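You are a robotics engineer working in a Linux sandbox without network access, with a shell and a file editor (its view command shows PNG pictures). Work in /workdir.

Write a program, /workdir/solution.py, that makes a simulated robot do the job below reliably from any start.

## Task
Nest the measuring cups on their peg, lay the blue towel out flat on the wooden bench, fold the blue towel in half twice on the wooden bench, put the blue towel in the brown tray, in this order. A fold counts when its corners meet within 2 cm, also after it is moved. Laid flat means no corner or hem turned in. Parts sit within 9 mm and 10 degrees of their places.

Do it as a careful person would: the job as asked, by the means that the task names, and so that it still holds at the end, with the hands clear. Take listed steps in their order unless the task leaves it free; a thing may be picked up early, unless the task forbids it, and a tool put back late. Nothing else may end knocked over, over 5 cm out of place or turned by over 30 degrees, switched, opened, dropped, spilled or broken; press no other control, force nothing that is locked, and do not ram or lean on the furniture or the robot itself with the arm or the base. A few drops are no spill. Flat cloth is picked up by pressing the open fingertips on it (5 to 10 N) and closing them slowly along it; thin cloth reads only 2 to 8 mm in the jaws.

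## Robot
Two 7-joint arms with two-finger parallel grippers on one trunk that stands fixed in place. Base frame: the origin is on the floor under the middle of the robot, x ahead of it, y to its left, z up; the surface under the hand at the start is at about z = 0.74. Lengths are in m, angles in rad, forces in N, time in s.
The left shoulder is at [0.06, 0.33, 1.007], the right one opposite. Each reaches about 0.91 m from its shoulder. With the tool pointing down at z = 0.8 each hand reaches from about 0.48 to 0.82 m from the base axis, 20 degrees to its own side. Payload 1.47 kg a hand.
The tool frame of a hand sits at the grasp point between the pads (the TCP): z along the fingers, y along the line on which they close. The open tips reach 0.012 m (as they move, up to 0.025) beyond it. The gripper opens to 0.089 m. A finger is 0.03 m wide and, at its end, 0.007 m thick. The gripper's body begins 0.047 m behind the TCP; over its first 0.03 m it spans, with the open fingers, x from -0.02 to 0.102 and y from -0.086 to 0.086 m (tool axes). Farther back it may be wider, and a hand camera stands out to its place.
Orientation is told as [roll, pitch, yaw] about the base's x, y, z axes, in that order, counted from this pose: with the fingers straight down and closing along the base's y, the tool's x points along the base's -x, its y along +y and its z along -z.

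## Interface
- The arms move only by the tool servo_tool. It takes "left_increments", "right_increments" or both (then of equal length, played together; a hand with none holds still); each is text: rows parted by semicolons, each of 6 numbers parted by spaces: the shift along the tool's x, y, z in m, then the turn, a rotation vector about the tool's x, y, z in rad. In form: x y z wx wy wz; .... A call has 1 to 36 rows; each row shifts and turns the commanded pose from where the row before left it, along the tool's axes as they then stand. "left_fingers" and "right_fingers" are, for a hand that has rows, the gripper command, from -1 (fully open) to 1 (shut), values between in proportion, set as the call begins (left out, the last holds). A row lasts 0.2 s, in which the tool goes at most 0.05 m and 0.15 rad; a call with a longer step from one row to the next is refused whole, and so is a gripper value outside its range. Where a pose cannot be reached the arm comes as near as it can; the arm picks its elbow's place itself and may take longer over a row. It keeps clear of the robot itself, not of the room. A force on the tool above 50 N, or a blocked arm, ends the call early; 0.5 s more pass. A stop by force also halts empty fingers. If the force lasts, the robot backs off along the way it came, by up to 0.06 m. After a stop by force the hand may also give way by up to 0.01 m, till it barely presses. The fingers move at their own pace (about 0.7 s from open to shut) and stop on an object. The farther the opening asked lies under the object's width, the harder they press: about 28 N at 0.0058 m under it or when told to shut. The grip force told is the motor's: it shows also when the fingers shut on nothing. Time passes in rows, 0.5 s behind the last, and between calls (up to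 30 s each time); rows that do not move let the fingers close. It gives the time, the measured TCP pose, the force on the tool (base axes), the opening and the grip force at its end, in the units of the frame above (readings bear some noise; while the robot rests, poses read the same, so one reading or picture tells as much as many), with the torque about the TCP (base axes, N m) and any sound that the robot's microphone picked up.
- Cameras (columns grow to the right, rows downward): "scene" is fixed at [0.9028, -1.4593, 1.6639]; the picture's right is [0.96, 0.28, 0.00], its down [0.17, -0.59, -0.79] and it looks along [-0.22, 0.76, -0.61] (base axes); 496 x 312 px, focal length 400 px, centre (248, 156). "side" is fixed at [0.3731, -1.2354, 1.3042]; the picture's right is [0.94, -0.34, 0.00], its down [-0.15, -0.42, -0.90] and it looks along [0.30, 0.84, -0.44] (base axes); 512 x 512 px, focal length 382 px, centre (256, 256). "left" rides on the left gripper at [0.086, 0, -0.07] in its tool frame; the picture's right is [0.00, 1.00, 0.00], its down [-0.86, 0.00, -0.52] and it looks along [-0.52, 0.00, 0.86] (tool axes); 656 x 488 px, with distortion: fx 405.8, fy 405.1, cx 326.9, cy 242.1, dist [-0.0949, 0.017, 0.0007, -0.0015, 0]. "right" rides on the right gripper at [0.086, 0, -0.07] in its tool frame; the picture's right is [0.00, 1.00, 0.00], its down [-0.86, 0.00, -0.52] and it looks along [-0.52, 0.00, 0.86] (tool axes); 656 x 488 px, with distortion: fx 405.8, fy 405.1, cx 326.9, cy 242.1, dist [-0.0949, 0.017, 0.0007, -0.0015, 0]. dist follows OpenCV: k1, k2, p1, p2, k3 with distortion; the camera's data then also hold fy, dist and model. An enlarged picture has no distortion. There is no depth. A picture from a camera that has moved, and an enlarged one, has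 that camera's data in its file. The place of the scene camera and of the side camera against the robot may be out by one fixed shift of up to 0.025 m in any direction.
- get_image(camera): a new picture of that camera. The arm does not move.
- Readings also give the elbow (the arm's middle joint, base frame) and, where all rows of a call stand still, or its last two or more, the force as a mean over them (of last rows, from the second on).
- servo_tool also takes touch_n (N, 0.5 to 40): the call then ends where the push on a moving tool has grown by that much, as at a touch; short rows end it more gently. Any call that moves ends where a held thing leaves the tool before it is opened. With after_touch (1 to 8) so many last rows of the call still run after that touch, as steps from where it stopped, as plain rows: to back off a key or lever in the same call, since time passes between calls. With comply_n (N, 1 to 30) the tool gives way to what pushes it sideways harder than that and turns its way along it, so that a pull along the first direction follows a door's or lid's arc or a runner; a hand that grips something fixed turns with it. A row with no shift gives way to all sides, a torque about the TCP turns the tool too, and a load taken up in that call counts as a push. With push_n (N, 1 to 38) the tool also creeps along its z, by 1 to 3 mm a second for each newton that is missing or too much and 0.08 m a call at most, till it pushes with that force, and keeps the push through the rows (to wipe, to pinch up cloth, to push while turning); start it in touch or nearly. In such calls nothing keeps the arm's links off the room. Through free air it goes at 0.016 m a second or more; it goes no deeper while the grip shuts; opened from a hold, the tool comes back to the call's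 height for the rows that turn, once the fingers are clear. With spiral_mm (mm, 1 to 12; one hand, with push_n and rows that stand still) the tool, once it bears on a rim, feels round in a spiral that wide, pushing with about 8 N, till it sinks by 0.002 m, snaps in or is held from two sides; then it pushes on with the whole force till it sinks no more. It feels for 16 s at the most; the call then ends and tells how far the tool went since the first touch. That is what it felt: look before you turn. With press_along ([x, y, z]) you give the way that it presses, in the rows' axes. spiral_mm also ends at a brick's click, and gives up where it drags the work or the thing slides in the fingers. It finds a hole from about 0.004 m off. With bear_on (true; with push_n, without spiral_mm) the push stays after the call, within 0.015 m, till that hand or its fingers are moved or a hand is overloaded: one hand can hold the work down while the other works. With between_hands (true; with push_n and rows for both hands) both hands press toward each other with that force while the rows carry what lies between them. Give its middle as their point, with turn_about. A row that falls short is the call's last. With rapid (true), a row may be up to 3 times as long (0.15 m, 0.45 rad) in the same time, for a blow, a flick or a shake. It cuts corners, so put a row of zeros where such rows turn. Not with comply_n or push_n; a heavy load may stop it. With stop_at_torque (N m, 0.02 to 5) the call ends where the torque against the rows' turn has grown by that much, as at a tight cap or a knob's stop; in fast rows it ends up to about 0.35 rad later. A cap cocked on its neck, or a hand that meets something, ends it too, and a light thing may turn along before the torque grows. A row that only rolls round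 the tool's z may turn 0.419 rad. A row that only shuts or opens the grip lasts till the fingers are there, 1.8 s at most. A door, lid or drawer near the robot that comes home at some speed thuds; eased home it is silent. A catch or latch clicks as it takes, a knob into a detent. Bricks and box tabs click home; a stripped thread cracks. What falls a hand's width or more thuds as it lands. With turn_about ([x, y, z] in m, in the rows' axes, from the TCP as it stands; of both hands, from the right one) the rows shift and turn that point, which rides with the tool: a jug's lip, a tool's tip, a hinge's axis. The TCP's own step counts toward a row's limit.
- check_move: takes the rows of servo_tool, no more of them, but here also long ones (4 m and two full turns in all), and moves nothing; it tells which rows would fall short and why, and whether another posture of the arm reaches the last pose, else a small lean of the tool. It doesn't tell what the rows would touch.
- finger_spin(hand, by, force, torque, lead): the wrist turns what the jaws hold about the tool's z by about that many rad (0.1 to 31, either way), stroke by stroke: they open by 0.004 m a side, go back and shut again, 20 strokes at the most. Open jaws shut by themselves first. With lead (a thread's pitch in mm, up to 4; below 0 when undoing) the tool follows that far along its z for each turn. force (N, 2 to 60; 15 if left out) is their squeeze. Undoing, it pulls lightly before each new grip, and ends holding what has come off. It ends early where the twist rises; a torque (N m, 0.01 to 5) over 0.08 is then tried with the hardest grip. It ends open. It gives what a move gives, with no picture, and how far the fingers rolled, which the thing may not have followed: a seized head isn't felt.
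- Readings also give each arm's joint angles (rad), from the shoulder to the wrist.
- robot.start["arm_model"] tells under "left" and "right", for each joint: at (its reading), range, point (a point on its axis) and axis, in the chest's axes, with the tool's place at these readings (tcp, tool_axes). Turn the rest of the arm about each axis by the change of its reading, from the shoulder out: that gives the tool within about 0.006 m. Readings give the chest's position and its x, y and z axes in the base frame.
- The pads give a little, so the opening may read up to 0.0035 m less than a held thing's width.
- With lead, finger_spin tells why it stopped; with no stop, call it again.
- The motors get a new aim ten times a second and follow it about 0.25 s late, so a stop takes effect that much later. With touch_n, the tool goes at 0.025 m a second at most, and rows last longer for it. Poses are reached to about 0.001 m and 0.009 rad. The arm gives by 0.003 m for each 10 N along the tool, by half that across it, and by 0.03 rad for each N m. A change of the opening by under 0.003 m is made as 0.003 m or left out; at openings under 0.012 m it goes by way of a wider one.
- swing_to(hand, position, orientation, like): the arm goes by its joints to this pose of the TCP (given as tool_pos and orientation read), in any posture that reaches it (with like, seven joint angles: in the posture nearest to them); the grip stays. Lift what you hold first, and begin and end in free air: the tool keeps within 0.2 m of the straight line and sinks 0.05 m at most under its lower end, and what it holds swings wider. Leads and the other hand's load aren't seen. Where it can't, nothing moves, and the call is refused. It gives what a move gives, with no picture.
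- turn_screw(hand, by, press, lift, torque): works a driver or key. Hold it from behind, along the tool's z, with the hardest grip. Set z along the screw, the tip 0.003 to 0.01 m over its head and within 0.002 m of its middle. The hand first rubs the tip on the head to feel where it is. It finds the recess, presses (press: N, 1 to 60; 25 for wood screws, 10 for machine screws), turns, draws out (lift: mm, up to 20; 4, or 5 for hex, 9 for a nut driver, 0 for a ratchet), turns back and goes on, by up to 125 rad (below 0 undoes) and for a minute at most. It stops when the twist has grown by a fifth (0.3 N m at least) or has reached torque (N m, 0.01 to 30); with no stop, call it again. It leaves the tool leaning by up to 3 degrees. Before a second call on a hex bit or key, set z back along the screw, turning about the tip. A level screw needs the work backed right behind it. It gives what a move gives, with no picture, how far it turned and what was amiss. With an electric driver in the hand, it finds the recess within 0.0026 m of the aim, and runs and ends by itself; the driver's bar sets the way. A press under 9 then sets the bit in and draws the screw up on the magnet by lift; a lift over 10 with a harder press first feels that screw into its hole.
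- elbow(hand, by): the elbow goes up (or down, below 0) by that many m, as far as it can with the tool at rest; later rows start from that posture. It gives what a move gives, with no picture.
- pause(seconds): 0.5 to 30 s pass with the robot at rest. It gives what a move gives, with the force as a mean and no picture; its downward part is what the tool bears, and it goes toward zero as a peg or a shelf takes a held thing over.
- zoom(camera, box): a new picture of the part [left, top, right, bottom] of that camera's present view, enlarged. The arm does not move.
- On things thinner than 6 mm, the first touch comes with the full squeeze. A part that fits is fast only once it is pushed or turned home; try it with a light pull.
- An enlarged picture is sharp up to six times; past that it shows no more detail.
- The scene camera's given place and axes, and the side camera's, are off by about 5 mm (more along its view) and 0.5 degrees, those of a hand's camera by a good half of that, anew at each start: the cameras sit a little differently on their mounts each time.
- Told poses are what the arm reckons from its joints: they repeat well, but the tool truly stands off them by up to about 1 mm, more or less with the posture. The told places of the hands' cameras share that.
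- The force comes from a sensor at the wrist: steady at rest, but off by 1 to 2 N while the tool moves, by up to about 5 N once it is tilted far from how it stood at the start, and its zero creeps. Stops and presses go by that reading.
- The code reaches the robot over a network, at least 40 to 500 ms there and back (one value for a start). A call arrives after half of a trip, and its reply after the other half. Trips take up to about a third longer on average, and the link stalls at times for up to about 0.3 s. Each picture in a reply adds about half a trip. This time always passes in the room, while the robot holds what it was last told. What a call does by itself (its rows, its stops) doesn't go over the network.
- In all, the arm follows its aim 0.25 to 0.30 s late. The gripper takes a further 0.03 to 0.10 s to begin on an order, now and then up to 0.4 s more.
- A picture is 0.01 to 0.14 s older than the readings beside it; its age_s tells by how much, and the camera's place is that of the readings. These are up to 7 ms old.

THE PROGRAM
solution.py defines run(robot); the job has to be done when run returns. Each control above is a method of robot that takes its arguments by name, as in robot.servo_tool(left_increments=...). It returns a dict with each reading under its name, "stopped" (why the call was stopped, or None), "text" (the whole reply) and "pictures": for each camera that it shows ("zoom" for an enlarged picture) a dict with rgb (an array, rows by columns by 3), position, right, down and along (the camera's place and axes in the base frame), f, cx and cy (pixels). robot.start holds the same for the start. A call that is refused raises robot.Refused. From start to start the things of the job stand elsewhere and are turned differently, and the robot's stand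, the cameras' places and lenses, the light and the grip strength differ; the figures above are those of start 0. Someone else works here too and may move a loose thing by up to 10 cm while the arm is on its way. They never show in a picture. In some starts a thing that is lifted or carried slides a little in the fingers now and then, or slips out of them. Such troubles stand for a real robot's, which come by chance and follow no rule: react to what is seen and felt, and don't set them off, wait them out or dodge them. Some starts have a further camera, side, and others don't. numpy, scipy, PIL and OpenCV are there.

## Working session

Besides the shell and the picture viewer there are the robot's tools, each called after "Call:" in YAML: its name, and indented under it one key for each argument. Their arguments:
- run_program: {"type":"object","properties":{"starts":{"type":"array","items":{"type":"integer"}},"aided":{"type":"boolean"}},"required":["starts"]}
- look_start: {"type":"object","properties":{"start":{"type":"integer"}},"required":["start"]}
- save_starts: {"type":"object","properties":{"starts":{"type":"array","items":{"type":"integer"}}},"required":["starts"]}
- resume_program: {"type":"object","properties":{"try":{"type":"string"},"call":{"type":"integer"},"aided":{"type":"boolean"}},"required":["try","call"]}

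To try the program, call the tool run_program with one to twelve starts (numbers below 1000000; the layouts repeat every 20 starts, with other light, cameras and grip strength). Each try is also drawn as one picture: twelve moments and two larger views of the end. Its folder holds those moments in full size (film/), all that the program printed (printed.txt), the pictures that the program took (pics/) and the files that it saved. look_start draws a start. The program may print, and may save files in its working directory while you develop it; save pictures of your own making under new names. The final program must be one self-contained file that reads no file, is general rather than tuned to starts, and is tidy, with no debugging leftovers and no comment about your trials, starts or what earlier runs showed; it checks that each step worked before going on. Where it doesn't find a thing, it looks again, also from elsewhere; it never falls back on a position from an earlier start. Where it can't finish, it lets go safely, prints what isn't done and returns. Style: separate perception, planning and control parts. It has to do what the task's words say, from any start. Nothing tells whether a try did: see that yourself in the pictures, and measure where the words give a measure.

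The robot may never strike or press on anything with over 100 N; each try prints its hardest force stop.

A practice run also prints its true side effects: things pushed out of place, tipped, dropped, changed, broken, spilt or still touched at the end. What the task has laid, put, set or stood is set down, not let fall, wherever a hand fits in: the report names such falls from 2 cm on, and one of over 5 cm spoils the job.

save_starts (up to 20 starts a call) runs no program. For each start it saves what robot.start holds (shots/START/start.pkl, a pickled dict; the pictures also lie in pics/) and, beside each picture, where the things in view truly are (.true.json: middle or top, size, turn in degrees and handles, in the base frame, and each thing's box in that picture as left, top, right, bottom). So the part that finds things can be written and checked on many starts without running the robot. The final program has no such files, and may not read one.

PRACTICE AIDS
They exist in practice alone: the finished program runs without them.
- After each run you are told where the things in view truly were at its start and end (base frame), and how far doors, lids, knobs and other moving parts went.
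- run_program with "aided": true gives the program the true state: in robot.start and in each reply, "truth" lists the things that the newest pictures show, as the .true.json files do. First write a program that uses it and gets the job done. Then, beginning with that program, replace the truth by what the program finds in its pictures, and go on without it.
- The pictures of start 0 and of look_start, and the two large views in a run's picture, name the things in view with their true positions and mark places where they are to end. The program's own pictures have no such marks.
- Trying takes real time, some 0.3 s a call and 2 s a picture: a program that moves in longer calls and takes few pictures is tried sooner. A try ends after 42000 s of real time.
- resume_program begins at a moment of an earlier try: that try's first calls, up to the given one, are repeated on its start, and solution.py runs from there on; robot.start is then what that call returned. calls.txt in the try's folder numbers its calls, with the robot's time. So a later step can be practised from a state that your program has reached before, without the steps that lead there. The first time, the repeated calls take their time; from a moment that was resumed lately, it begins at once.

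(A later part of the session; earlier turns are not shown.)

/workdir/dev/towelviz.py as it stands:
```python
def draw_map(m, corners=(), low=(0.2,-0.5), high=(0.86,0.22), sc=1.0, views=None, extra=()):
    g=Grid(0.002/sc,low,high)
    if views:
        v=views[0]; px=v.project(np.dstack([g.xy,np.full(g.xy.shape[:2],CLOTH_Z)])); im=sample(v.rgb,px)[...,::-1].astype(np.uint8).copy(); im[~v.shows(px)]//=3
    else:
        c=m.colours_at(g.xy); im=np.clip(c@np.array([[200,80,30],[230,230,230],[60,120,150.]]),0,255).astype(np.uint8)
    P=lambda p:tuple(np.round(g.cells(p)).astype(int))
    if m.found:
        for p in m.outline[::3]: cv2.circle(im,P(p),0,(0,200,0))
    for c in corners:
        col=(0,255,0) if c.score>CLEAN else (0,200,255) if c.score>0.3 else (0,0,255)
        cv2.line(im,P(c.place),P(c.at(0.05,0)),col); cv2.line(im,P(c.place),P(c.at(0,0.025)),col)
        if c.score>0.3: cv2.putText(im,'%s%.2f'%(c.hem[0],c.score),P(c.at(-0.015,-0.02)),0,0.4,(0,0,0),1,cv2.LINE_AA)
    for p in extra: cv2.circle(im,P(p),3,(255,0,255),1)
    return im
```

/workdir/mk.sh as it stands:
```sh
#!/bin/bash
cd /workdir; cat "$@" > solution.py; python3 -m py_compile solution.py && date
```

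```bash
cd /workdir && ls -la . src dev && wc -l src/* dev/*.py && cat mkt.sh fl.sh
```

```text
.:
total 188
drwxr-xr-x 12 agent agent   4096 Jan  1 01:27 .
drwxr-xr-x 22 root  root    4096 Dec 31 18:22 ..
drwxr-xr-x  2 agent agent   4096 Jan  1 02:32 __pycache__
-rwxr-xr-x  1 agent agent    394 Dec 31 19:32 cupsum.sh
drwxr-xr-x  2 agent agent   4096 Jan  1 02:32 dev
-rwxr-xr-x  1 agent agent    183 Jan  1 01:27 fl.sh
-rw-r--r--  1 agent agent    834 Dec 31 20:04 maps.py
-rwxr-xr-x  1 agent agent     91 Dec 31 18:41 mk.sh
-rwxr-xr-x  1 agent agent    143 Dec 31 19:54 mkt.sh
drwxr-xr-x  2 agent agent   4096 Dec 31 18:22 pics
drwxr-xr-x 98 agent agent   4096 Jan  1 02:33 runs
drwxr-xr-x 22 agent agent   4096 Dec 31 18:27 shots
-rw-r--r--  1 agent agent    749 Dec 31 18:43 show.py
-rw-r--r--  1 agent agent 113941 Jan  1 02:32 solution.py
drwxr-xr-x  2 agent agent   4096 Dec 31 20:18 src
drwxr-xr-x  2 agent agent   4096 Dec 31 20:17 src_bak_015
drwxr-xr-x  2 agent agent   4096 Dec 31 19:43 src_bak_cups
drwxr-xr-x  3 agent agent   4096 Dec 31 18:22 start0
drwxr-xr-x  3 agent agent   4096 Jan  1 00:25 tmp
-rw-r--r--  1 agent agent    588 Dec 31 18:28 tools_sheet.py

dev:
total 220
drwxr-xr-x  2 agent agent 4096 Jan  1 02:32 .
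drwxr-xr-x 12 agent agent 4096 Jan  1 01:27 ..
-rw-r--r--  1 agent agent 2636 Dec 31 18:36 base.py
-rw-r--r--  1 agent agent  777 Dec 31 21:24 callpic.py
-rw-r--r--  1 agent agent 2008 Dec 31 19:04 colours.py
-rw-r--r--  1 agent agent 1471 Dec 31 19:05 colours2.py
-rw-r--r--  1 agent agent 1691 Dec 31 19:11 cupdata.py
-rw-r--r--  1 agent agent 2797 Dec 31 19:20 dbg.py
-rw-r--r--  1 agent agent  871 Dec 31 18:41 exp1.py
-rw-r--r--  1 agent agent 1606 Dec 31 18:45 exp2.py
-rw-r--r--  1 agent agent 1673 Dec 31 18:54 exp3.py
-rw-r--r--  1 agent agent 1788 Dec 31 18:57 exp4.py
-rw-r--r--  1 agent agent 1438 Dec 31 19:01 exp5.py
-rw-r--r--  1 agent agent 1763 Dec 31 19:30 exp6.py
-rw-r--r--  1 agent agent 2313 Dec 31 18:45 exp_common.py
-rw-r--r--  1 agent agent 2383 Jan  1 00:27 fake.py
-rw-r--r--  1 agent agent 2844 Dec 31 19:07 fit_dims.py
-rw-r--r--  1 agent agent 3119 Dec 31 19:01 fit_fingers.py
-rw-r--r--  1 agent agent  731 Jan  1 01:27 fsheet.py
-rw-r--r--  1 agent agent 1123 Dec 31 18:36 kin.py
-rw-r--r--  1 agent agent  544 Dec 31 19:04 offline.py
-rw-r--r--  1 agent agent 8674 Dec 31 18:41 old_control.py
-rw-r--r--  1 agent agent 7192 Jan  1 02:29 proto_fold.py
-rw-r--r--  1 agent agent  974 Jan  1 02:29 queue.json
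-rw-r--r--  1 agent agent  587 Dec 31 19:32 run_cups.py
-rw-r--r--  1 agent agent 2332 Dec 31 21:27 run_e1.py
-rw-r--r--  1 agent agent 3250 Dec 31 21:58 run_e2.py
-rw-r--r--  1 agent agent  395 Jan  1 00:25 run_e3.py
-rw-r--r--  1 agent agent 2470 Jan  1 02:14 run_e4.py
-rw-r--r--  1 agent agent 1393 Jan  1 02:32 run_e5.py
-rw-r--r--  1 agent agent  319 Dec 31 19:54 run_t1.py
-rw-r--r--  1 agent agent  891 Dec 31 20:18 run_t2.py
-rw-r--r--  1 agent agent  206 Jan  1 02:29 stack.py
-rw-r--r--  1 agent agent  652 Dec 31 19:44 t1.py
-rw-r--r--  1 agent agent  628 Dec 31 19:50 t2.py
-rw-r--r--  1 agent agent  317 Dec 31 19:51 t3.py
-rw-r--r--  1 agent agent  693 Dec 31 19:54 t4.py
-rw-r--r--  1 agent agent 1119 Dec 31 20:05 t5.py
-rw-r--r--  1 agent agent  638 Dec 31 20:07 t6.py
-rw-r--r--  1 agent agent 1623 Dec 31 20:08 t7.py
-rw-r--r--  1 agent agent  725 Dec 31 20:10 t8.py
-rw-r--r--  1 agent agent  575 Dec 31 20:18 t9.py
-rw-r--r--  1 agent agent 1126 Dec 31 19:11 test_cups.py
-rw-r--r--  1 agent agent 1064 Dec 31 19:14 test_grasp.py
-rw-r--r--  1 agent agent 1775 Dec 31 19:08 test_mount.py
-rw-r--r--  1 agent agent  771 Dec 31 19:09 test_mount2.py
-rw-r--r--  1 agent agent  331 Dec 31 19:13 test_rect.py
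-rw-r--r--  1 agent agent 3218 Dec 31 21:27 towel_dbg.py
-rw-r--r--  1 agent agent  957 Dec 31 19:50 towelviz.py
-rw-r--r--  1 agent agent  191 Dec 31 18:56 truth.py
-rw-r--r--  1 agent agent  412 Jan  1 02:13 wsheet.py
-rw-r--r--  1 agent agent 1493 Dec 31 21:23 zoommap.py

src:
total 120
drwxr-xr-x  2 agent agent  4096 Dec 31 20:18 .
drwxr-xr-x 12 agent agent  4096 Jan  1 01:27 ..
-rw-r--r--  1 agent agent  4665 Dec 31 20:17 00_head.py
-rw-r--r--  1 agent agent 12039 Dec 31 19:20 20_vision.py
-rw-r--r--  1 agent agent 11804 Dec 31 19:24 30_cups.py
-rw-r--r--  1 agent agent  4283 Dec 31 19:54 35_bench.py
-rw-r--r--  1 agent agent  7383 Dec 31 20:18 37_towel.py
-rw-r--r--  1 agent agent  6624 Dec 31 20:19 40_plan.py
-rw-r--r--  1 agent agent  7912 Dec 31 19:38 42_plan_cups.py
-rw-r--r--  1 agent agent  7625 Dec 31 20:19 44_plan_towel.py
-rw-r--r--  1 agent agent  7722 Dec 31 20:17 50_control.py
-rw-r--r--  1 agent agent 11208 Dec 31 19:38 60_cupjob.py
-rw-r--r--  1 agent agent 16351 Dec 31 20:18 70_toweljob.py
-rw-r--r--  1 agent agent   768 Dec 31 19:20 90_run.py
   130 src/00_head.py
   248 src/20_vision.py
   223 src/30_cups.py
    88 src/35_bench.py
   134 src/37_towel.py
   138 src/40_plan.py
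   160 src/42_plan_cups.py
   151 src/44_plan_towel.py
   150 src/50_control.py
   234 src/60_cupjob.py
   298 src/70_toweljob.py
    14 src/90_run.py
    45 dev/base.py
    16 dev/callpic.py
    28 dev/colours.py
    20 dev/colours2.py
    23 dev/cupdata.py
    45 dev/dbg.py
    14 dev/exp1.py
    32 dev/exp2.py
    24 dev/exp3.py
    34 dev/exp4.py
    27 dev/exp5.py
    21 dev/exp6.py
    48 dev/exp_common.py
    34 dev/fake.py
    42 dev/fit_dims.py
    51 dev/fit_fingers.py
    12 dev/fsheet.py
    23 dev/kin.py
    10 dev/offline.py
   173 dev/old_control.py
    84 dev/proto_fold.py
    12 dev/run_cups.py
    30 dev/run_e1.py
    38 dev/run_e2.py
     6 dev/run_e3.py
    32 dev/run_e4.py
    19 dev/run_e5.py
     8 dev/run_t1.py
    16 dev/run_t2.py
     3 dev/stack.py
     9 dev/t1.py
    13 dev/t2.py
     6 dev/t3.py
     9 dev/t4.py
    15 dev/t5.py
    10 dev/t6.py
    21 dev/t7.py
    15 dev/t8.py
    13 dev/t9.py
    16 dev/test_cups.py
    15 dev/test_grasp.py
    23 dev/test_mount.py
     9 dev/test_mount2.py
     4 dev/test_rect.py
    49 dev/towel_dbg.py
    15 dev/towelviz.py
     6 dev/truth.py
     7 dev/wsheet.py
    19 dev/zoommap.py
  3212 total
#!/bin/bash
cd /workdir; ./mk.sh src/00* src/20* src/3* src/4* src/50* src/60* src/7* src/90* dev/dbg.py dev/towelviz.py dev/towel_dbg.py "$@"
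#!/bin/bash
for r in "$@"; do grep -hE "PARAMS|PINCH|TOWEL|ERR|SIDES|arrived|Error|Trace" /workdir/runs/$r*/log.txt /workdir/runs/$r*/printed.txt | sed 's/ {}$//' | cut -c1-200; done
```

```bash
cd /workdir && cat dev/proto_fold.py && cat dev/run_e3.py && cat dev/queue.json
```

```text
import json
def params():
    q = json.load(open('/workdir/dev/queue.json')); p = q.get(str(run_no()), {}); log('PARAMS', p); return {**q['default'], **p}
def quad(towel):
    frame = towel.frame(); local = frame.local(towel.outline); lines = []
    for axis, sign in ((0, 1), (1, 1), (0, -1), (1, -1)):
        out, along = sign * local[:, axis], local[:, 1 - axis]
        keep = (np.abs(along) < 0.42 * frame.size[1 - axis]) & (out > 0)
        vx, vy, x, y = cv2.fitLine(towel.outline[keep].astype(np.float32), cv2.DIST_L1, 0, 1e-4, 1e-3).ravel()
        n = normal([vx, vy]); n = n * np.sign(n @ frame.axes[axis] * sign); lines.append((n, n @ [x, y] + 0.001))
    return np.array([np.linalg.solve([a[0], b[0]], [a[1], b[1]]) for a, b in zip(lines, lines[1:] + lines[:1])])  # far-left, near-left, near-right, far-right
def tips_pose(xy, h, camera, lean=(0, 0), opening=0.0):
    axes = tool_axes(heading(-np.asarray(camera)), lean)
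    return Pose(at_height(xy, BENCH_Z + h) - tip_reach(opening) * axes[:, 2], axes)
def gather(hands, spots, opening, push, slide=None, steps=1):
    """spots: hand -> (xy, camera)"""
    arms = hands.arms; ops = {h: opening for h in spots}
    P = {h: tips_pose(xy, 0.0, c, opening=opening) for h, (xy, c) in spots.items()}
    ok = arms.reach({h: P[h].moved(0.11 * UP) if h in P else rest_pose(h) for h in HANDS}, ops)
    arms.follow({h: [p.moved(0.05 * UP), p.moved(0.009 * UP)] for h, p in P.items()}, speed=0.12)
    arms.grip(ops, rows=4, push_n=push)
    for k in range(steps): arms.grip({h: opening * (1 - (k + 1) / steps) for h in P}, rows=4 if k == steps - 1 else 1, push_n=push)
    hands.held.update({h: Pinch(h, Corner(xy, normal(c), c), 1, opening) for h, (xy, c) in spots.items()})
    arms.shift({h: 0.02 * UP for h in P}, speed=0.1)
    log('  PINCH', ok, {h: arms.opening(h) for h in P})
def cam_of(r): return 'side' if 'side' in r.start['pictures'] else 'scene'
def lift_lay(hands, cams, way, tail, half, opening, lean, p):
    """Lays the doubled cloth along way with its tail at this point."""
    arms = hands.arms; r = arms.robot
    tips = {h: hands.tips(h)[:2] for h in HANDS}; c = (tips['left'] + tips['right']) / 2; span = hands.span() - 0.002
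    u = normal(way); u = u * np.sign(u @ (tips['left'] - tips['right']))
    def st(xy, h, ln):
        return {k: next((q for q in (tips_pose(xy + SIDE[k] * u * span / 2, h, u * np.sign(u @ cams[k]), -l * way) for l in np.arange(ln, -0.4, -0.05)) if hands.models[k].strain(q) < 0.95)) for k in HANDS}
    drop = half - opening / 2
    arms.shift({h: (drop - 0.03) * UP for h in HANDS}, speed=0.12)
    run = p['back'] + drop
    path = [st(tail + (a * run - p['back']) * way, h, lean) for a, h in ((0, drop + 0.03), (0.05, drop + 0.01), (0.5, drop - 0.045), (0.85, 0.035), (1, p['low']))]
    log('  clear', np.array([clearance(hands.models, s) for s in path]), path[-1]['right'].axes[:, 2])
    hands.run_through(path[:1], speed=0.12); arms.pause(1); r.towel(cam_of(r))
    hands.run_through(path[1:], speed=p['speed']); r.towel(cam_of(r))
    log('  arrived', [arms.is_at(h, path[-1][h]) for h in HANDS])
    arms.grip({h: p['open'] for h in HANDS}); arms.shift({h: at_height(way * (opening / 2 + 0.01), 0.01) for h in HANDS}, speed=0.08); hands.let_go(opening=p['open'])
def fold1(hands, towel, p):
    Q = quad(towel); ends = {'left': (Q[0] + Q[1]) / 2, 'right': (Q[2] + Q[3]) / 2}; u = unit(ends['left'] - ends['right'])
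    cams = {h: -SIDE[h] * u for h in HANDS}; log('quad', Q.round(3).tolist())
    gather(hands, {h: (ends[h] + p['inset'] * cams[h], cams[h]) for h in HANDS}, p['op1'], p['push1'])
    lift_lay(hands, cams, -direction(-p['ang']), np.array([0.475, hands.scene.lane]) + 0.1125 * direction(-p['ang']), TOWEL_LENGTH / 2, p['op1'], p['lean1'], p)
def fold2(hands, towel, p):
    Q = quad(towel); ends = {'left': (Q[1] + Q[2]) / 2, 'right': (Q[0] + Q[3]) / 2}; u = unit(ends['right'] - ends['left'])
    cams = {h: u for h in HANDS}; log('quad', Q.round(3).tolist())
    gather(hands, {h: (ends[h] + SIDE[h] * p['inset'] * u + p['bias2'] * normal(u), cams[h]) for h in HANDS}, p['op2'], p['push2'], steps=p['steps'])
    lift_lay(hands, cams, normal(direction(-p['ang'])), np.array([0.475, hands.scene.lane]) - 0.084 * normal(direction(-p['ang'])), TOWEL_WIDTH / 2, p['op2'], p['lean2'], p)
def show(hands, tag, target=None):
    towel = hands.look(target, 0.45 if target is not None else 0.58); fold_errors(hands.arms.robot, tag); Q = quad(towel)
    log('SIDES', np.linalg.norm(Q - np.roll(Q, -1, 0), axis=1), 'area %.4f' % towel.area); return towel
def carry_one(hands, towel, p):
    arms, tray = hands.arms, hands.scene.tray; r = arms.robot; Q = quad(towel)
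    a, b = Q[list(p['edge'])]; u = unit(b - a); c = Q.mean(0); inward = normal(u) * np.sign(normal(u) @ (c - a))
    cam = u * np.sign(u @ [1, 0.5])
    spot = (a + b) / 2 + inward * (p['op3'] / 2 + p['in3'])
    half = 2 * (c - (a + b) / 2) @ inward; drop = half - 0.024
    if p['tilt']:
        P = tips_pose(spot, p['op3'] / 2 * p['tilt'] + 0.001, cam, p['tilt'] * inward, p['op3'])
        arms.reach({'right': P.moved(0.08 * UP), 'left': rest_pose('left')}, {'right': p['op3']})
        arms.follow({'right': [P.moved(0.01 * UP)]}, speed=0.1); arms.grip({'right': p['op3']}, rows=4, push_n=p['push3']); r.get_image(camera='right')
        log('  PINCH at', arms.place('right') - P.place, np.round(arms.pose('right').axes.T @ arms.state['right_moment'], 3))
        for w in p['via']:
            by = at_height(inward, 0) * p['follow'] * (arms.opening('right') - w) / 2
            arms.follow({'right': [arms.aim['right'].moved(by)] * (1 if w else 3)}, openings={'right': w}, push_n=p['push3']); 
        hands.held['right'] = Pinch('right', Corner(spot, inward, cam), 1, 0.03); arms.shift({'right': 0.02 * UP}, speed=0.1); log('  PINCH', arms.opening('right')); r.get_image(camera='right')
        if arms.opening('right') < 0.003: return
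    else:
        gather(hands, {'right': (spot, cam)}, p['op3'], p['push3']); r.towel(cam_of(r))
    hands.run_through([{'right': tips_pose(spot + inward * d, h, cam)} for d, h in ((0.02, 0.06), (0.05, drop), (0.05, drop + 0.07))], speed=0.1); arms.pause(1); r.towel(cam_of(r)); r.get_image(camera='right')
    k = int(abs(tray.axes[1] @ inward) > 0.7); way = -tray.axes[k] * np.sign(tray.axes[k] @ inward); cam = tray.axes[1 - k] * np.sign(tray.axes[1 - k] @ cam)
    rim = tray.middle - way * tray.size[k] / 2; end = tray.size[k] / 2 - half / 2 + drop
    hands.run_through([{'right': tips_pose(rim + d * way, h, cam)} for d, h in [(-0.05, drop + 0.07), (-0.05, drop + 0.01)]], speed=0.2)
    hands.run_through([{'right': tips_pose(rim + d * way, h, cam)} for d, h in [(0.02, drop - 0.01), (0.08, 0.075), (end - 0.01, 0.04), (end, 0.022)]], speed=0.08); r.towel(cam_of(r))
    if p['spread']:
        arms.grip({'right': 0.0}, rows=4, push_n=p['spread'])
        arms.follow({'right': [arms.aim['right'].moved(at_height(way * p['op3'] / 2, 0))]}, speed=0.04, openings={'right': p['op3']}, push_n=p['spread'])
    else:
        arms.grip({'right': 0.04}); arms.shift({'right': at_height(way * 0.02, 0.02)}, speed=0.08)
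    hands.let_go(opening=0.05)
def run(robot):
    r, arms, eyes, hands = resume_setup(robot, '016'); p = params()
    towel = show(hands, 'start')
    if 1 in p['do']: fold1(hands, towel, p); towel = show(hands, 'fold1')
    if 2 in p['do']: fold2(hands, towel, p); towel = show(hands, 'fold2', np.array([0.47, hands.scene.lane]))
    if 3 in p['do']: carry_one(hands, towel, p); show(hands, 'tray', hands.scene.tray.middle)
{"default": {"do": [1, 2, 3], "inset": 0.02, "op1": 0.05, "push1": 7, "lean1": 0.35, "op2": 0.048, "push2": 7, "lean2": 0.35, "bias2": 0, "steps": 1, "back": 0.09, "pull": 0.005, "low": 0.014, "speed": 0.1, "open": 0.04, "edge": [0, 1], "op3": 0.045, "in3": -0.015, "push3": 5, "ang": 0.4, "spread": 0, "tilt": 0.22, "via": [0.03, 0.016, 0], "follow": 1}, "22": {"trials": [{"op": 0.075, "push": 20, "via": [0.055, 0.035]}, {"op": 0.075, "push": 5, "via": [0.055, 0.035]}, {"op": 0.075, "push": 10}], "drags": [[5, -0.025], [15, -0.025]]}, "23": {"trials": [{"op": 0.075, "push": 6, "via": [0.06, 0.045, 0.03, 0.015], "hang": 1}]}, "24": {"trials": [{"op": 0.038, "push": 7, "via": [0.028, 0.018], "seed": 1}, {"op": 0.06, "push": 7, "via": [0.04, 0.02, 0], "hang": 1}]}, "25": {"trials": [{"op": 0.052, "push": 7, "via": [0.04, 0.028, 0.015, 0], "hang": 1}]}, "26": {"do": [2, 3]}, "27": {"do": [3], "op3": 0.045, "in3": -0.015, "push3": 5, "spread": 0}, "28": {"do": [3]}}
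```

```bash
cd /workdir && cat src/00_head.py src/20_vision.py
```

```text
"""Nest the measuring cups, lay the towel flat, fold it twice and put it in the tray."""
from functools import lru_cache

import cv2
import numpy as np
from scipy.spatial.transform import Rotation

HANDS = ("left", "right")
SIDE = {"left": 1.0, "right": -1.0}
OTHER = {"left": "right", "right": "left"}
UP = np.array([0.0, 0.0, 1.0])
BENCH_Z = 0.74

# ----------------------------------------------------------------------------
# Geometry
# ----------------------------------------------------------------------------
FINGERS_DOWN = np.diag([-1.0, 1.0, -1.0])


def unit(v):
    v = np.asarray(v, float)
    return v / max(np.linalg.norm(v), 1e-12)


def wrap(angle):
    return (angle + np.pi) % (2 * np.pi) - np.pi


def heading(v):
    return float(np.arctan2(v[1], v[0]))


def direction(angle):
    return np.array([np.cos(angle), np.sin(angle)])


def normal(v):
    """The plane vector turned a quarter turn counterclockwise."""
    return np.array([-v[1], v[0]])


def at_height(xy, z):
    return np.array([xy[0], xy[1], z])


def turn(vector):
    return cv2.Rodrigues(np.asarray(vector, float))[0]


def turn_vector(matrix):
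    return Rotation.from_matrix(matrix).as_rotvec()


def tool_axes(yaw, lean=(0.0, 0.0)):
    """Fingers down at this yaw, then swung toward the plane vector lean by its length (rad)."""
    return turn([lean[1], -lean[0], 0.0]) @ turn([0.0, 0.0, yaw]) @ FINGERS_DOWN


class Pose:
    """A place and axes (the columns of a rotation); a * b is b, given in the frame a."""

    def __init__(self, place=(0.0, 0.0, 0.0), axes=np.eye(3)):
        self.place, self.axes = np.array(place, float), np.array(axes, float)

    def __mul__(self, other):
        return Pose(self.apply(other.place), self.axes @ other.axes)

    def apply(self, points):
        return np.asarray(points) @ self.axes.T + self.place

    def inverse(self):
        return Pose(-self.place @ self.axes, self.axes.T)

    def moved(self, shift, twist=(0.0, 0.0, 0.0)):
        """Shifted and turned along the axes of the frame it is given in."""
        return Pose(self.place + shift, turn(twist) @ self.axes)

    def offset_from(self, other):
        """The shift and twist by which the other pose is moved onto this one."""
        return np.r_[self.place - other.place, turn_vector(self.axes @ other.axes.T)]

    def toward(self, other, share):
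        return self.moved(*(share * other.offset_from(self)).reshape(2, 3))

    def angle_to(self, other):
        return float(np.linalg.norm(turn_vector(self.axes.T @ other.axes)))

    def distance_to(self, other):
        return float(np.linalg.norm(self.place - other.place))


def circle(radius, z, x=0.0, count=64):
    angles = np.arange(count) * 2 * np.pi / count
    return np.c_[x + radius * np.cos(angles), radius * np.sin(angles), np.full(count, z)]


def box(xs, ys, zs):
    return np.array([[x, y, z] for x in xs for y in ys for z in zs], float)


# ----------------------------------------------------------------------------
# The hand, in its tool frame
# ----------------------------------------------------------------------------
FULL_OPENING = 0.0888
ARM_RADIUS = 0.06
BALL = np.r_[circle(1.08, 0.0, count=8), circle(0.76, 0.76, count=8), circle(0.76, -0.76, count=8), [UP, -UP]]
HAND_BALLS = np.array([[0.086, 0, -0.07, 0.032]] + [[0, side * 0.03, z, radius] for side in (1, -1) for z, radius in
                                                    ((-0.015, 0.03), (-0.075, 0.042), (-0.125, 0.042))])
CAMERA = Pose([0.0863, 0.0, -0.0704], turn([0, -0.5434, 0]) @ turn([0, 0, np.pi / 2]))


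def tip_reach(opening):
    """How far the fingertips stand beyond the TCP; they swing on links as they close."""
    return float(np.interp(opening, [0.0, 0.02, 0.05, 0.07, FULL_OPENING], [0.0275, 0.027, 0.024, 0.0195, 0.0125]))


def finger_parts(opening):
    """The two fingers with their links, each as the corner points of a convex body."""
    tip, pad = tip_reach(opening), opening / 2
    finger = np.r_[box((-0.016, 0.016), (pad, pad + 0.009), (tip + 0.001,)),
                   box((-0.017, 0.017), (pad, pad + 0.013), (tip - 0.04,))]
    link = box((-0.019, 0.019), (pad - 0.002, pad + 0.035), (tip - 0.038, tip - 0.075))
    return [part * [1, side, 1] for part in (finger, link) for side in (1, -1)]


def hand_parts(opening):
    """The fingers, the gripper's body and the camera with its stalk."""
    return finger_parts(opening) + [box((-0.04, 0.04), (-0.066, 0.066), (-0.06, -0.15)),
                                    np.r_[box((0.066, 0.106), (-0.022, 0.022), (-0.052, -0.088)),
                                          box((0.03,), (-0.01, 0.01), (-0.115, -0.13))]]


# ----------------------------------------------------------------------------
# Perception: pictures and colours
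# ----------------------------------------------------------------------------
# Each colour is a line in the plane of log(red / green) and log(blue / green), counted from the bench's wood.
SHADES = {
    "wood": [(-0.04, 0.12), (0.02, -0.14)],
    "grey": [(-0.30, 0.45), (-0.285, 0.41)],
    "white": [(-0.21, 0.36), (-0.12, 0.22)],
    "teal": [(-0.5, 0.39), (-2.0, 0.24)],
    "yellow": [(-0.04, -0.28), (0.16, -2.0)],
    "pink": [(0.0, 0.44), (1.2, 0.65)],
    "orange": [(0.2, 0.0), (0.3, -0.4), (0.9, -2.0)],
    "brown": [(0.1, 0.2), (0.16, 0.1)],
    "blue": [(-0.38, 0.62), (-0.8, 0.95)],
}
SHADE_STEP, SHADE_SPAN = 0.01, 2.0


@lru_cache(maxsize=None)
def shade_distances(name):
    """For every hue of the table, how far it lies from this colour's line."""
    steps = np.arange(-SHADE_SPAN, SHADE_SPAN, SHADE_STEP)
    hues, line = np.dstack(np.meshgrid(steps, steps)), np.array(SHADES[name])
    distances = []
    for a, b in zip(line[:-1], line[1:]):
        share = np.clip((hues - a) @ (b - a) / ((b - a) @ (b - a)), 0, 1)
        distances.append(np.linalg.norm(hues - a - share[..., None] * (b - a), axis=-1))
    return np.min(distances, 0).astype(np.float32)


@lru_cache(maxsize=None)
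def shade_table(names):
    """For every hue of the table, from 0 to 1, how much nearer it is to one of these colours than to the rest."""
    own = np.min([shade_distances(name) for name in names], 0)
    rest = np.min([shade_distances(name) for name in SHADES if name not in names], 0)
    return np.clip(0.5 + 1.0 * (rest - own) / (rest + own + 0.01), 0, 1)


def sample(image, pixels):
    """The image's values at a table of pixels."""
    return cv2.remap(image, pixels.astype(np.float32), None, cv2.INTER_LINEAR, borderMode=cv2.BORDER_REPLICATE)


class Camera:
    """A lens at a pose, whose axes are the picture's right, its down and the way it looks."""

    def __init__(self, picture, pose):
        self.pose = pose
        self.focal = np.array([picture["f"], picture.get("fy", picture["f"])])
        self.centre = np.array([picture["cx"], picture["cy"]]) - 0.5
        self.dist = np.array(picture.get("dist", np.zeros(5)), float)
        self.size = np.array(picture["rgb"].shape[1::-1])

    def _distort(self, ideal):
        k1, k2, p1, p2, k3 = self.dist
        x, y = ideal[..., 0], ideal[..., 1]
        r2 = np.minimum(x * x + y * y, 2.0)
        gain = 1 + r2 * (k1 + r2 * (k2 + r2 * k3))
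        return np.stack([x * gain + 2 * p1 * x * y + p2 * (r2 + 2 * x * x),
                         y * gain + 2 * p2 * x * y + p1 * (r2 + 2 * y * y)], -1)

    def flatten(self, points):
        """Points as an ideal camera of focal length 1 would see them."""
        local = (np.asarray(points) - self.pose.place) @ self.pose.axes
        return local[..., :2] / np.maximum(local[..., 2:], 5e-3)

    def project(self, points):
        return self._distort(self.flatten(points)) * self.focal + self.centre

    def rays(self, pixels):
        seen = (np.asarray(pixels, float) - self.centre) / self.focal
        ideal = seen.copy()
        for _ in range(6):
            ideal += seen - self._distort(ideal)
        return np.concatenate([ideal, np.ones_like(ideal[..., :1])], -1) @ self.pose.axes.T

    def on_plane(self, pixels, z):
        rays = self.rays(pixels)
        return self.pose.place + rays * ((z - self.pose.place[2]) / np.minimum(rays[..., 2:], -1e-3))

    def paint(self, parts):
        """The mask of the pixels that these convex bodies cover."""
        mask = np.zeros(self.size[::-1], np.uint8)
        for part in parts:
            corners = np.clip(self.project(part), -5000, 5000).round().astype(np.int32)
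            cv2.fillConvexPoly(mask, cv2.convexHull(corners), 1)
        return mask


def told_pose(picture):
    return Pose(picture["position"], np.array([picture["right"], picture["down"], picture["along"]]).T)


class View(Camera):
    """One picture: its hues counted from the wood's, and the part of it that the robot does not hide."""

    def __init__(self, picture, mount=Pose(), wood=None, hiding=()):
        self.told = told_pose(picture)
        super().__init__(picture, self.told * mount)
        self.rgb = cv2.GaussianBlur(picture["rgb"].astype(np.float32), (0, 0), 0.8)
        logs = np.log(self.rgb + 4)
        self.hues = logs[..., ::2] - logs[..., 1:2]
        self.free = np.ones(self.size[::-1], np.uint8)
        self.hide(hiding)
        self.wood = self._commonest_warm_hue() if wood is None else wood
        self.hues -= self.wood
        self._likeness = {}

    def hide(self, parts):
        self.free &= 1 - cv2.dilate(self.paint(parts), np.ones((7, 7), np.uint8))

    def _commonest_warm_hue(self):
        lit = self.rgb[..., 1] > 0.5 * np.percentile(self.rgb[..., 1], 90)
        hues = self.hues[lit & (self.free > 0) & (self.hues[..., 0] - self.hues[..., 1] > 0.25)][::5]
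        if not len(hues):
            return np.array([0.19, -0.43], np.float32)
        wood = np.median(hues, 0)
        for spread in (0.25, 0.15, 0.1):
            gaps = np.linalg.norm(hues - wood, axis=1)
            wood = np.median(hues[gaps <= max(spread, gaps.min())], 0)
        return wood

    def likeness(self, *names):
        """From 0 to 1, how much each pixel looks like one of these colours."""
        if names not in self._likeness:
            self._likeness[names] = sample(shade_table(names), (self.hues + SHADE_SPAN) / SHADE_STEP)
        return self._likeness[names]

    def shows(self, pixels):
        inside = np.all((pixels >= 2) & (pixels < self.size - 3), axis=-1)
        index = np.clip(pixels, 0, self.size - 1).astype(int)
        return inside & (self.free[index[..., 1], index[..., 0]] > 0)


# ----------------------------------------------------------------------------
# Perception: fitting a shape to the edges in pictures
# ----------------------------------------------------------------------------
def profiles(image, pixels, normals, reach, step):
    """The image's values along short lines through the pixels, and the offsets at which they are taken."""
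    offsets = np.arange(-round(reach / step), round(reach / step) + 1) * step
    return sample(image, pixels[:, None] + offsets[:, None] * normals[:, None]), offsets


def peaks(strength, offsets):
    """Where each row of strength is greatest, between the samples, and how great it is there."""
    rows = np.arange(len(strength))
    best = np.clip(strength.argmax(1), 1, len(offsets) - 2)
    before, at, after = (strength[rows, best + k] for k in (-1, 0, 1))
    part = np.clip(0.5 * (before - after) / np.minimum(before - 2 * at + after, -1e-9), -1, 1)
    return offsets[best] + part * (offsets[1] - offsets[0]), at


def normals_of(camera, points, tangents):
    along = camera.project(points + 1e-4 * tangents) - camera.project(points)
    return np.c_[along[:, 1], -along[:, 0]] / np.maximum(np.linalg.norm(along, axis=1, keepdims=True), 1e-12)


class Sighting:
    """Points of a thing, in its own frame, and the edges at which a camera sees them."""

    def __init__(self, camera, points, pixels, normals, weights):
        self.camera, self.points, self.pixels, self.normals, self.weights = camera, points, pixels, normals, weights

    def misses(self, pose):
        return ((self.camera.project(pose.apply(self.points)) - self.pixels) * self.normals).sum(1)


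def least_misses(misses, weights, tolerance, values, slack):
    """The values, kept within slack of zero, that make the misses least; misses far past the tolerance count little."""
    for _ in range(3):
        miss = misses(values)
        slopes = np.array([misses(values + step) - miss for step in 1e-6 * np.eye(len(values))]).T / 1e-6
        pull = weights / (tolerance ** 2 + miss ** 2)
        values = values - np.linalg.solve((slopes.T * pull) @ slopes + np.diag(slack ** -2.0),
                                          slopes.T @ (pull * miss) + values / slack ** 2)
    return values


def adjust(pose, sightings, tolerance, anchor, slack):
    """Moves a pose so that its points fall on the edges seen, while it keeps within slack of the anchor."""
    def misses(values):
        moved = anchor.moved(values[:3], values[3:])
        return np.concatenate([sighting.misses(moved) for sighting in sightings])

    values = least_misses(misses, np.concatenate([sighting.weights for sighting in sightings]), tolerance,
                          pose.offset_from(anchor), slack)
    return anchor.moved(values[:3], values[3:])


def finger_edges():
    """Points and tangents of the straight outlines of the open fingers; the finger lies to the tangent's left."""
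    pad = FULL_OPENING / 2
    lines = [((0.0128, pad + 0.0035, 0.0132), (0.0128, pad + 0.008, 0.0132), 4),
             ((-0.011, pad, 0.0113), (0.011, pad, 0.0113), 12),
             ((-0.0149, pad, -0.019), (-0.0149, pad, 0.007), 14),
             ((0.0128, pad + 0.0089, 0.011), (0.0128, pad + 0.0089, -0.003), 8),
             ((0.0128, pad + 0.01, -0.009), (0.0128, pad + 0.01, -0.025), 8)]
    points = np.concatenate([np.linspace(start, end, count) for start, end, count in lines])
    tangents = np.concatenate([np.tile(unit(np.subtract(end, start)), (count, 1)) for start, end, count in lines])
    return np.r_[points, points * [1, -1, 1]], np.r_[tangents, tangents * [-1, 1, -1]]


class Mount:
    """How a hand's camera sits off its told pose, found from things of known shape in its pictures."""

    SLACK = np.array([0.003, 0.003, 0.005, 0.003, 0.003, 0.003])

    def __init__(self, pictures, tools):
        """The pictures show the wide open fingers; tools are the hand's poses as they were taken."""
        grey = np.mean([picture["rgb"].mean(2) for picture in pictures], 0).astype(np.float32)
        grey, self.camera = cv2.GaussianBlur(grey, (0, 0), 0.8), Camera(pictures[0], Pose())
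        points, tangents = finger_edges()
        points = np.mean([(told_pose(picture).inverse() * tool).apply(points) for picture, tool in zip(pictures, tools)], 0)
        self.error = Pose()
        for reach in (30, 22, 12, 6, 3, 2):
            pixels = self.camera.project(self.error.apply(points))
            normals = normals_of(self.camera, self.error.apply(points), tangents @ CAMERA.axes)
            values, offsets = profiles(grey, pixels, normals, reach, 0.5)
            offset, rise = peaks(np.gradient(values, axis=1), offsets)
            weights = 0.25 * np.clip(rise / 8, 0, 1) ** 2 * (pixels[:, 1] < self.camera.size[1] - 4)
            self.fingers = Sighting(self.camera, points, pixels + offset[:, None] * normals, normals, weights)
            self.error = adjust(self.error, [self.fingers], max(0.8, reach / 6), Pose(), self.SLACK)

    @property
    def pose(self):
        return self.error.inverse()

    def refine(self, things, tolerance):
        """Fits the mount along with the poses of things, each given as (pose, anchor, slack, sightings)."""
        def poses(values):
            return [anchor.moved(part[:3], part[3:]) for anchor, part in zip(anchors, values.reshape(-1, 6))]

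        def misses(values):
            error, *moved = poses(values)
            return np.concatenate([self.fingers.misses(error)] + [
                sighting.misses(sighting.camera.pose * error * sighting.camera.told.inverse() * pose)
                for pose, thing in zip(moved, things) for sighting in thing[3]])

        unknowns = [(self.error, Pose(), self.SLACK)] + [thing[:3] for thing in things]
        anchors = [anchor for _, anchor, _ in unknowns]
        weights = [self.fingers.weights] + [0.25 * sighting.weights for thing in things for sighting in thing[3]]
        self.error, *moved = poses(least_misses(
            misses, np.concatenate(weights), tolerance,
            np.concatenate([pose.offset_from(anchor) for pose, anchor, _ in unknowns]),
            np.concatenate([slack for _, _, slack in unknowns])))
        return moved
```

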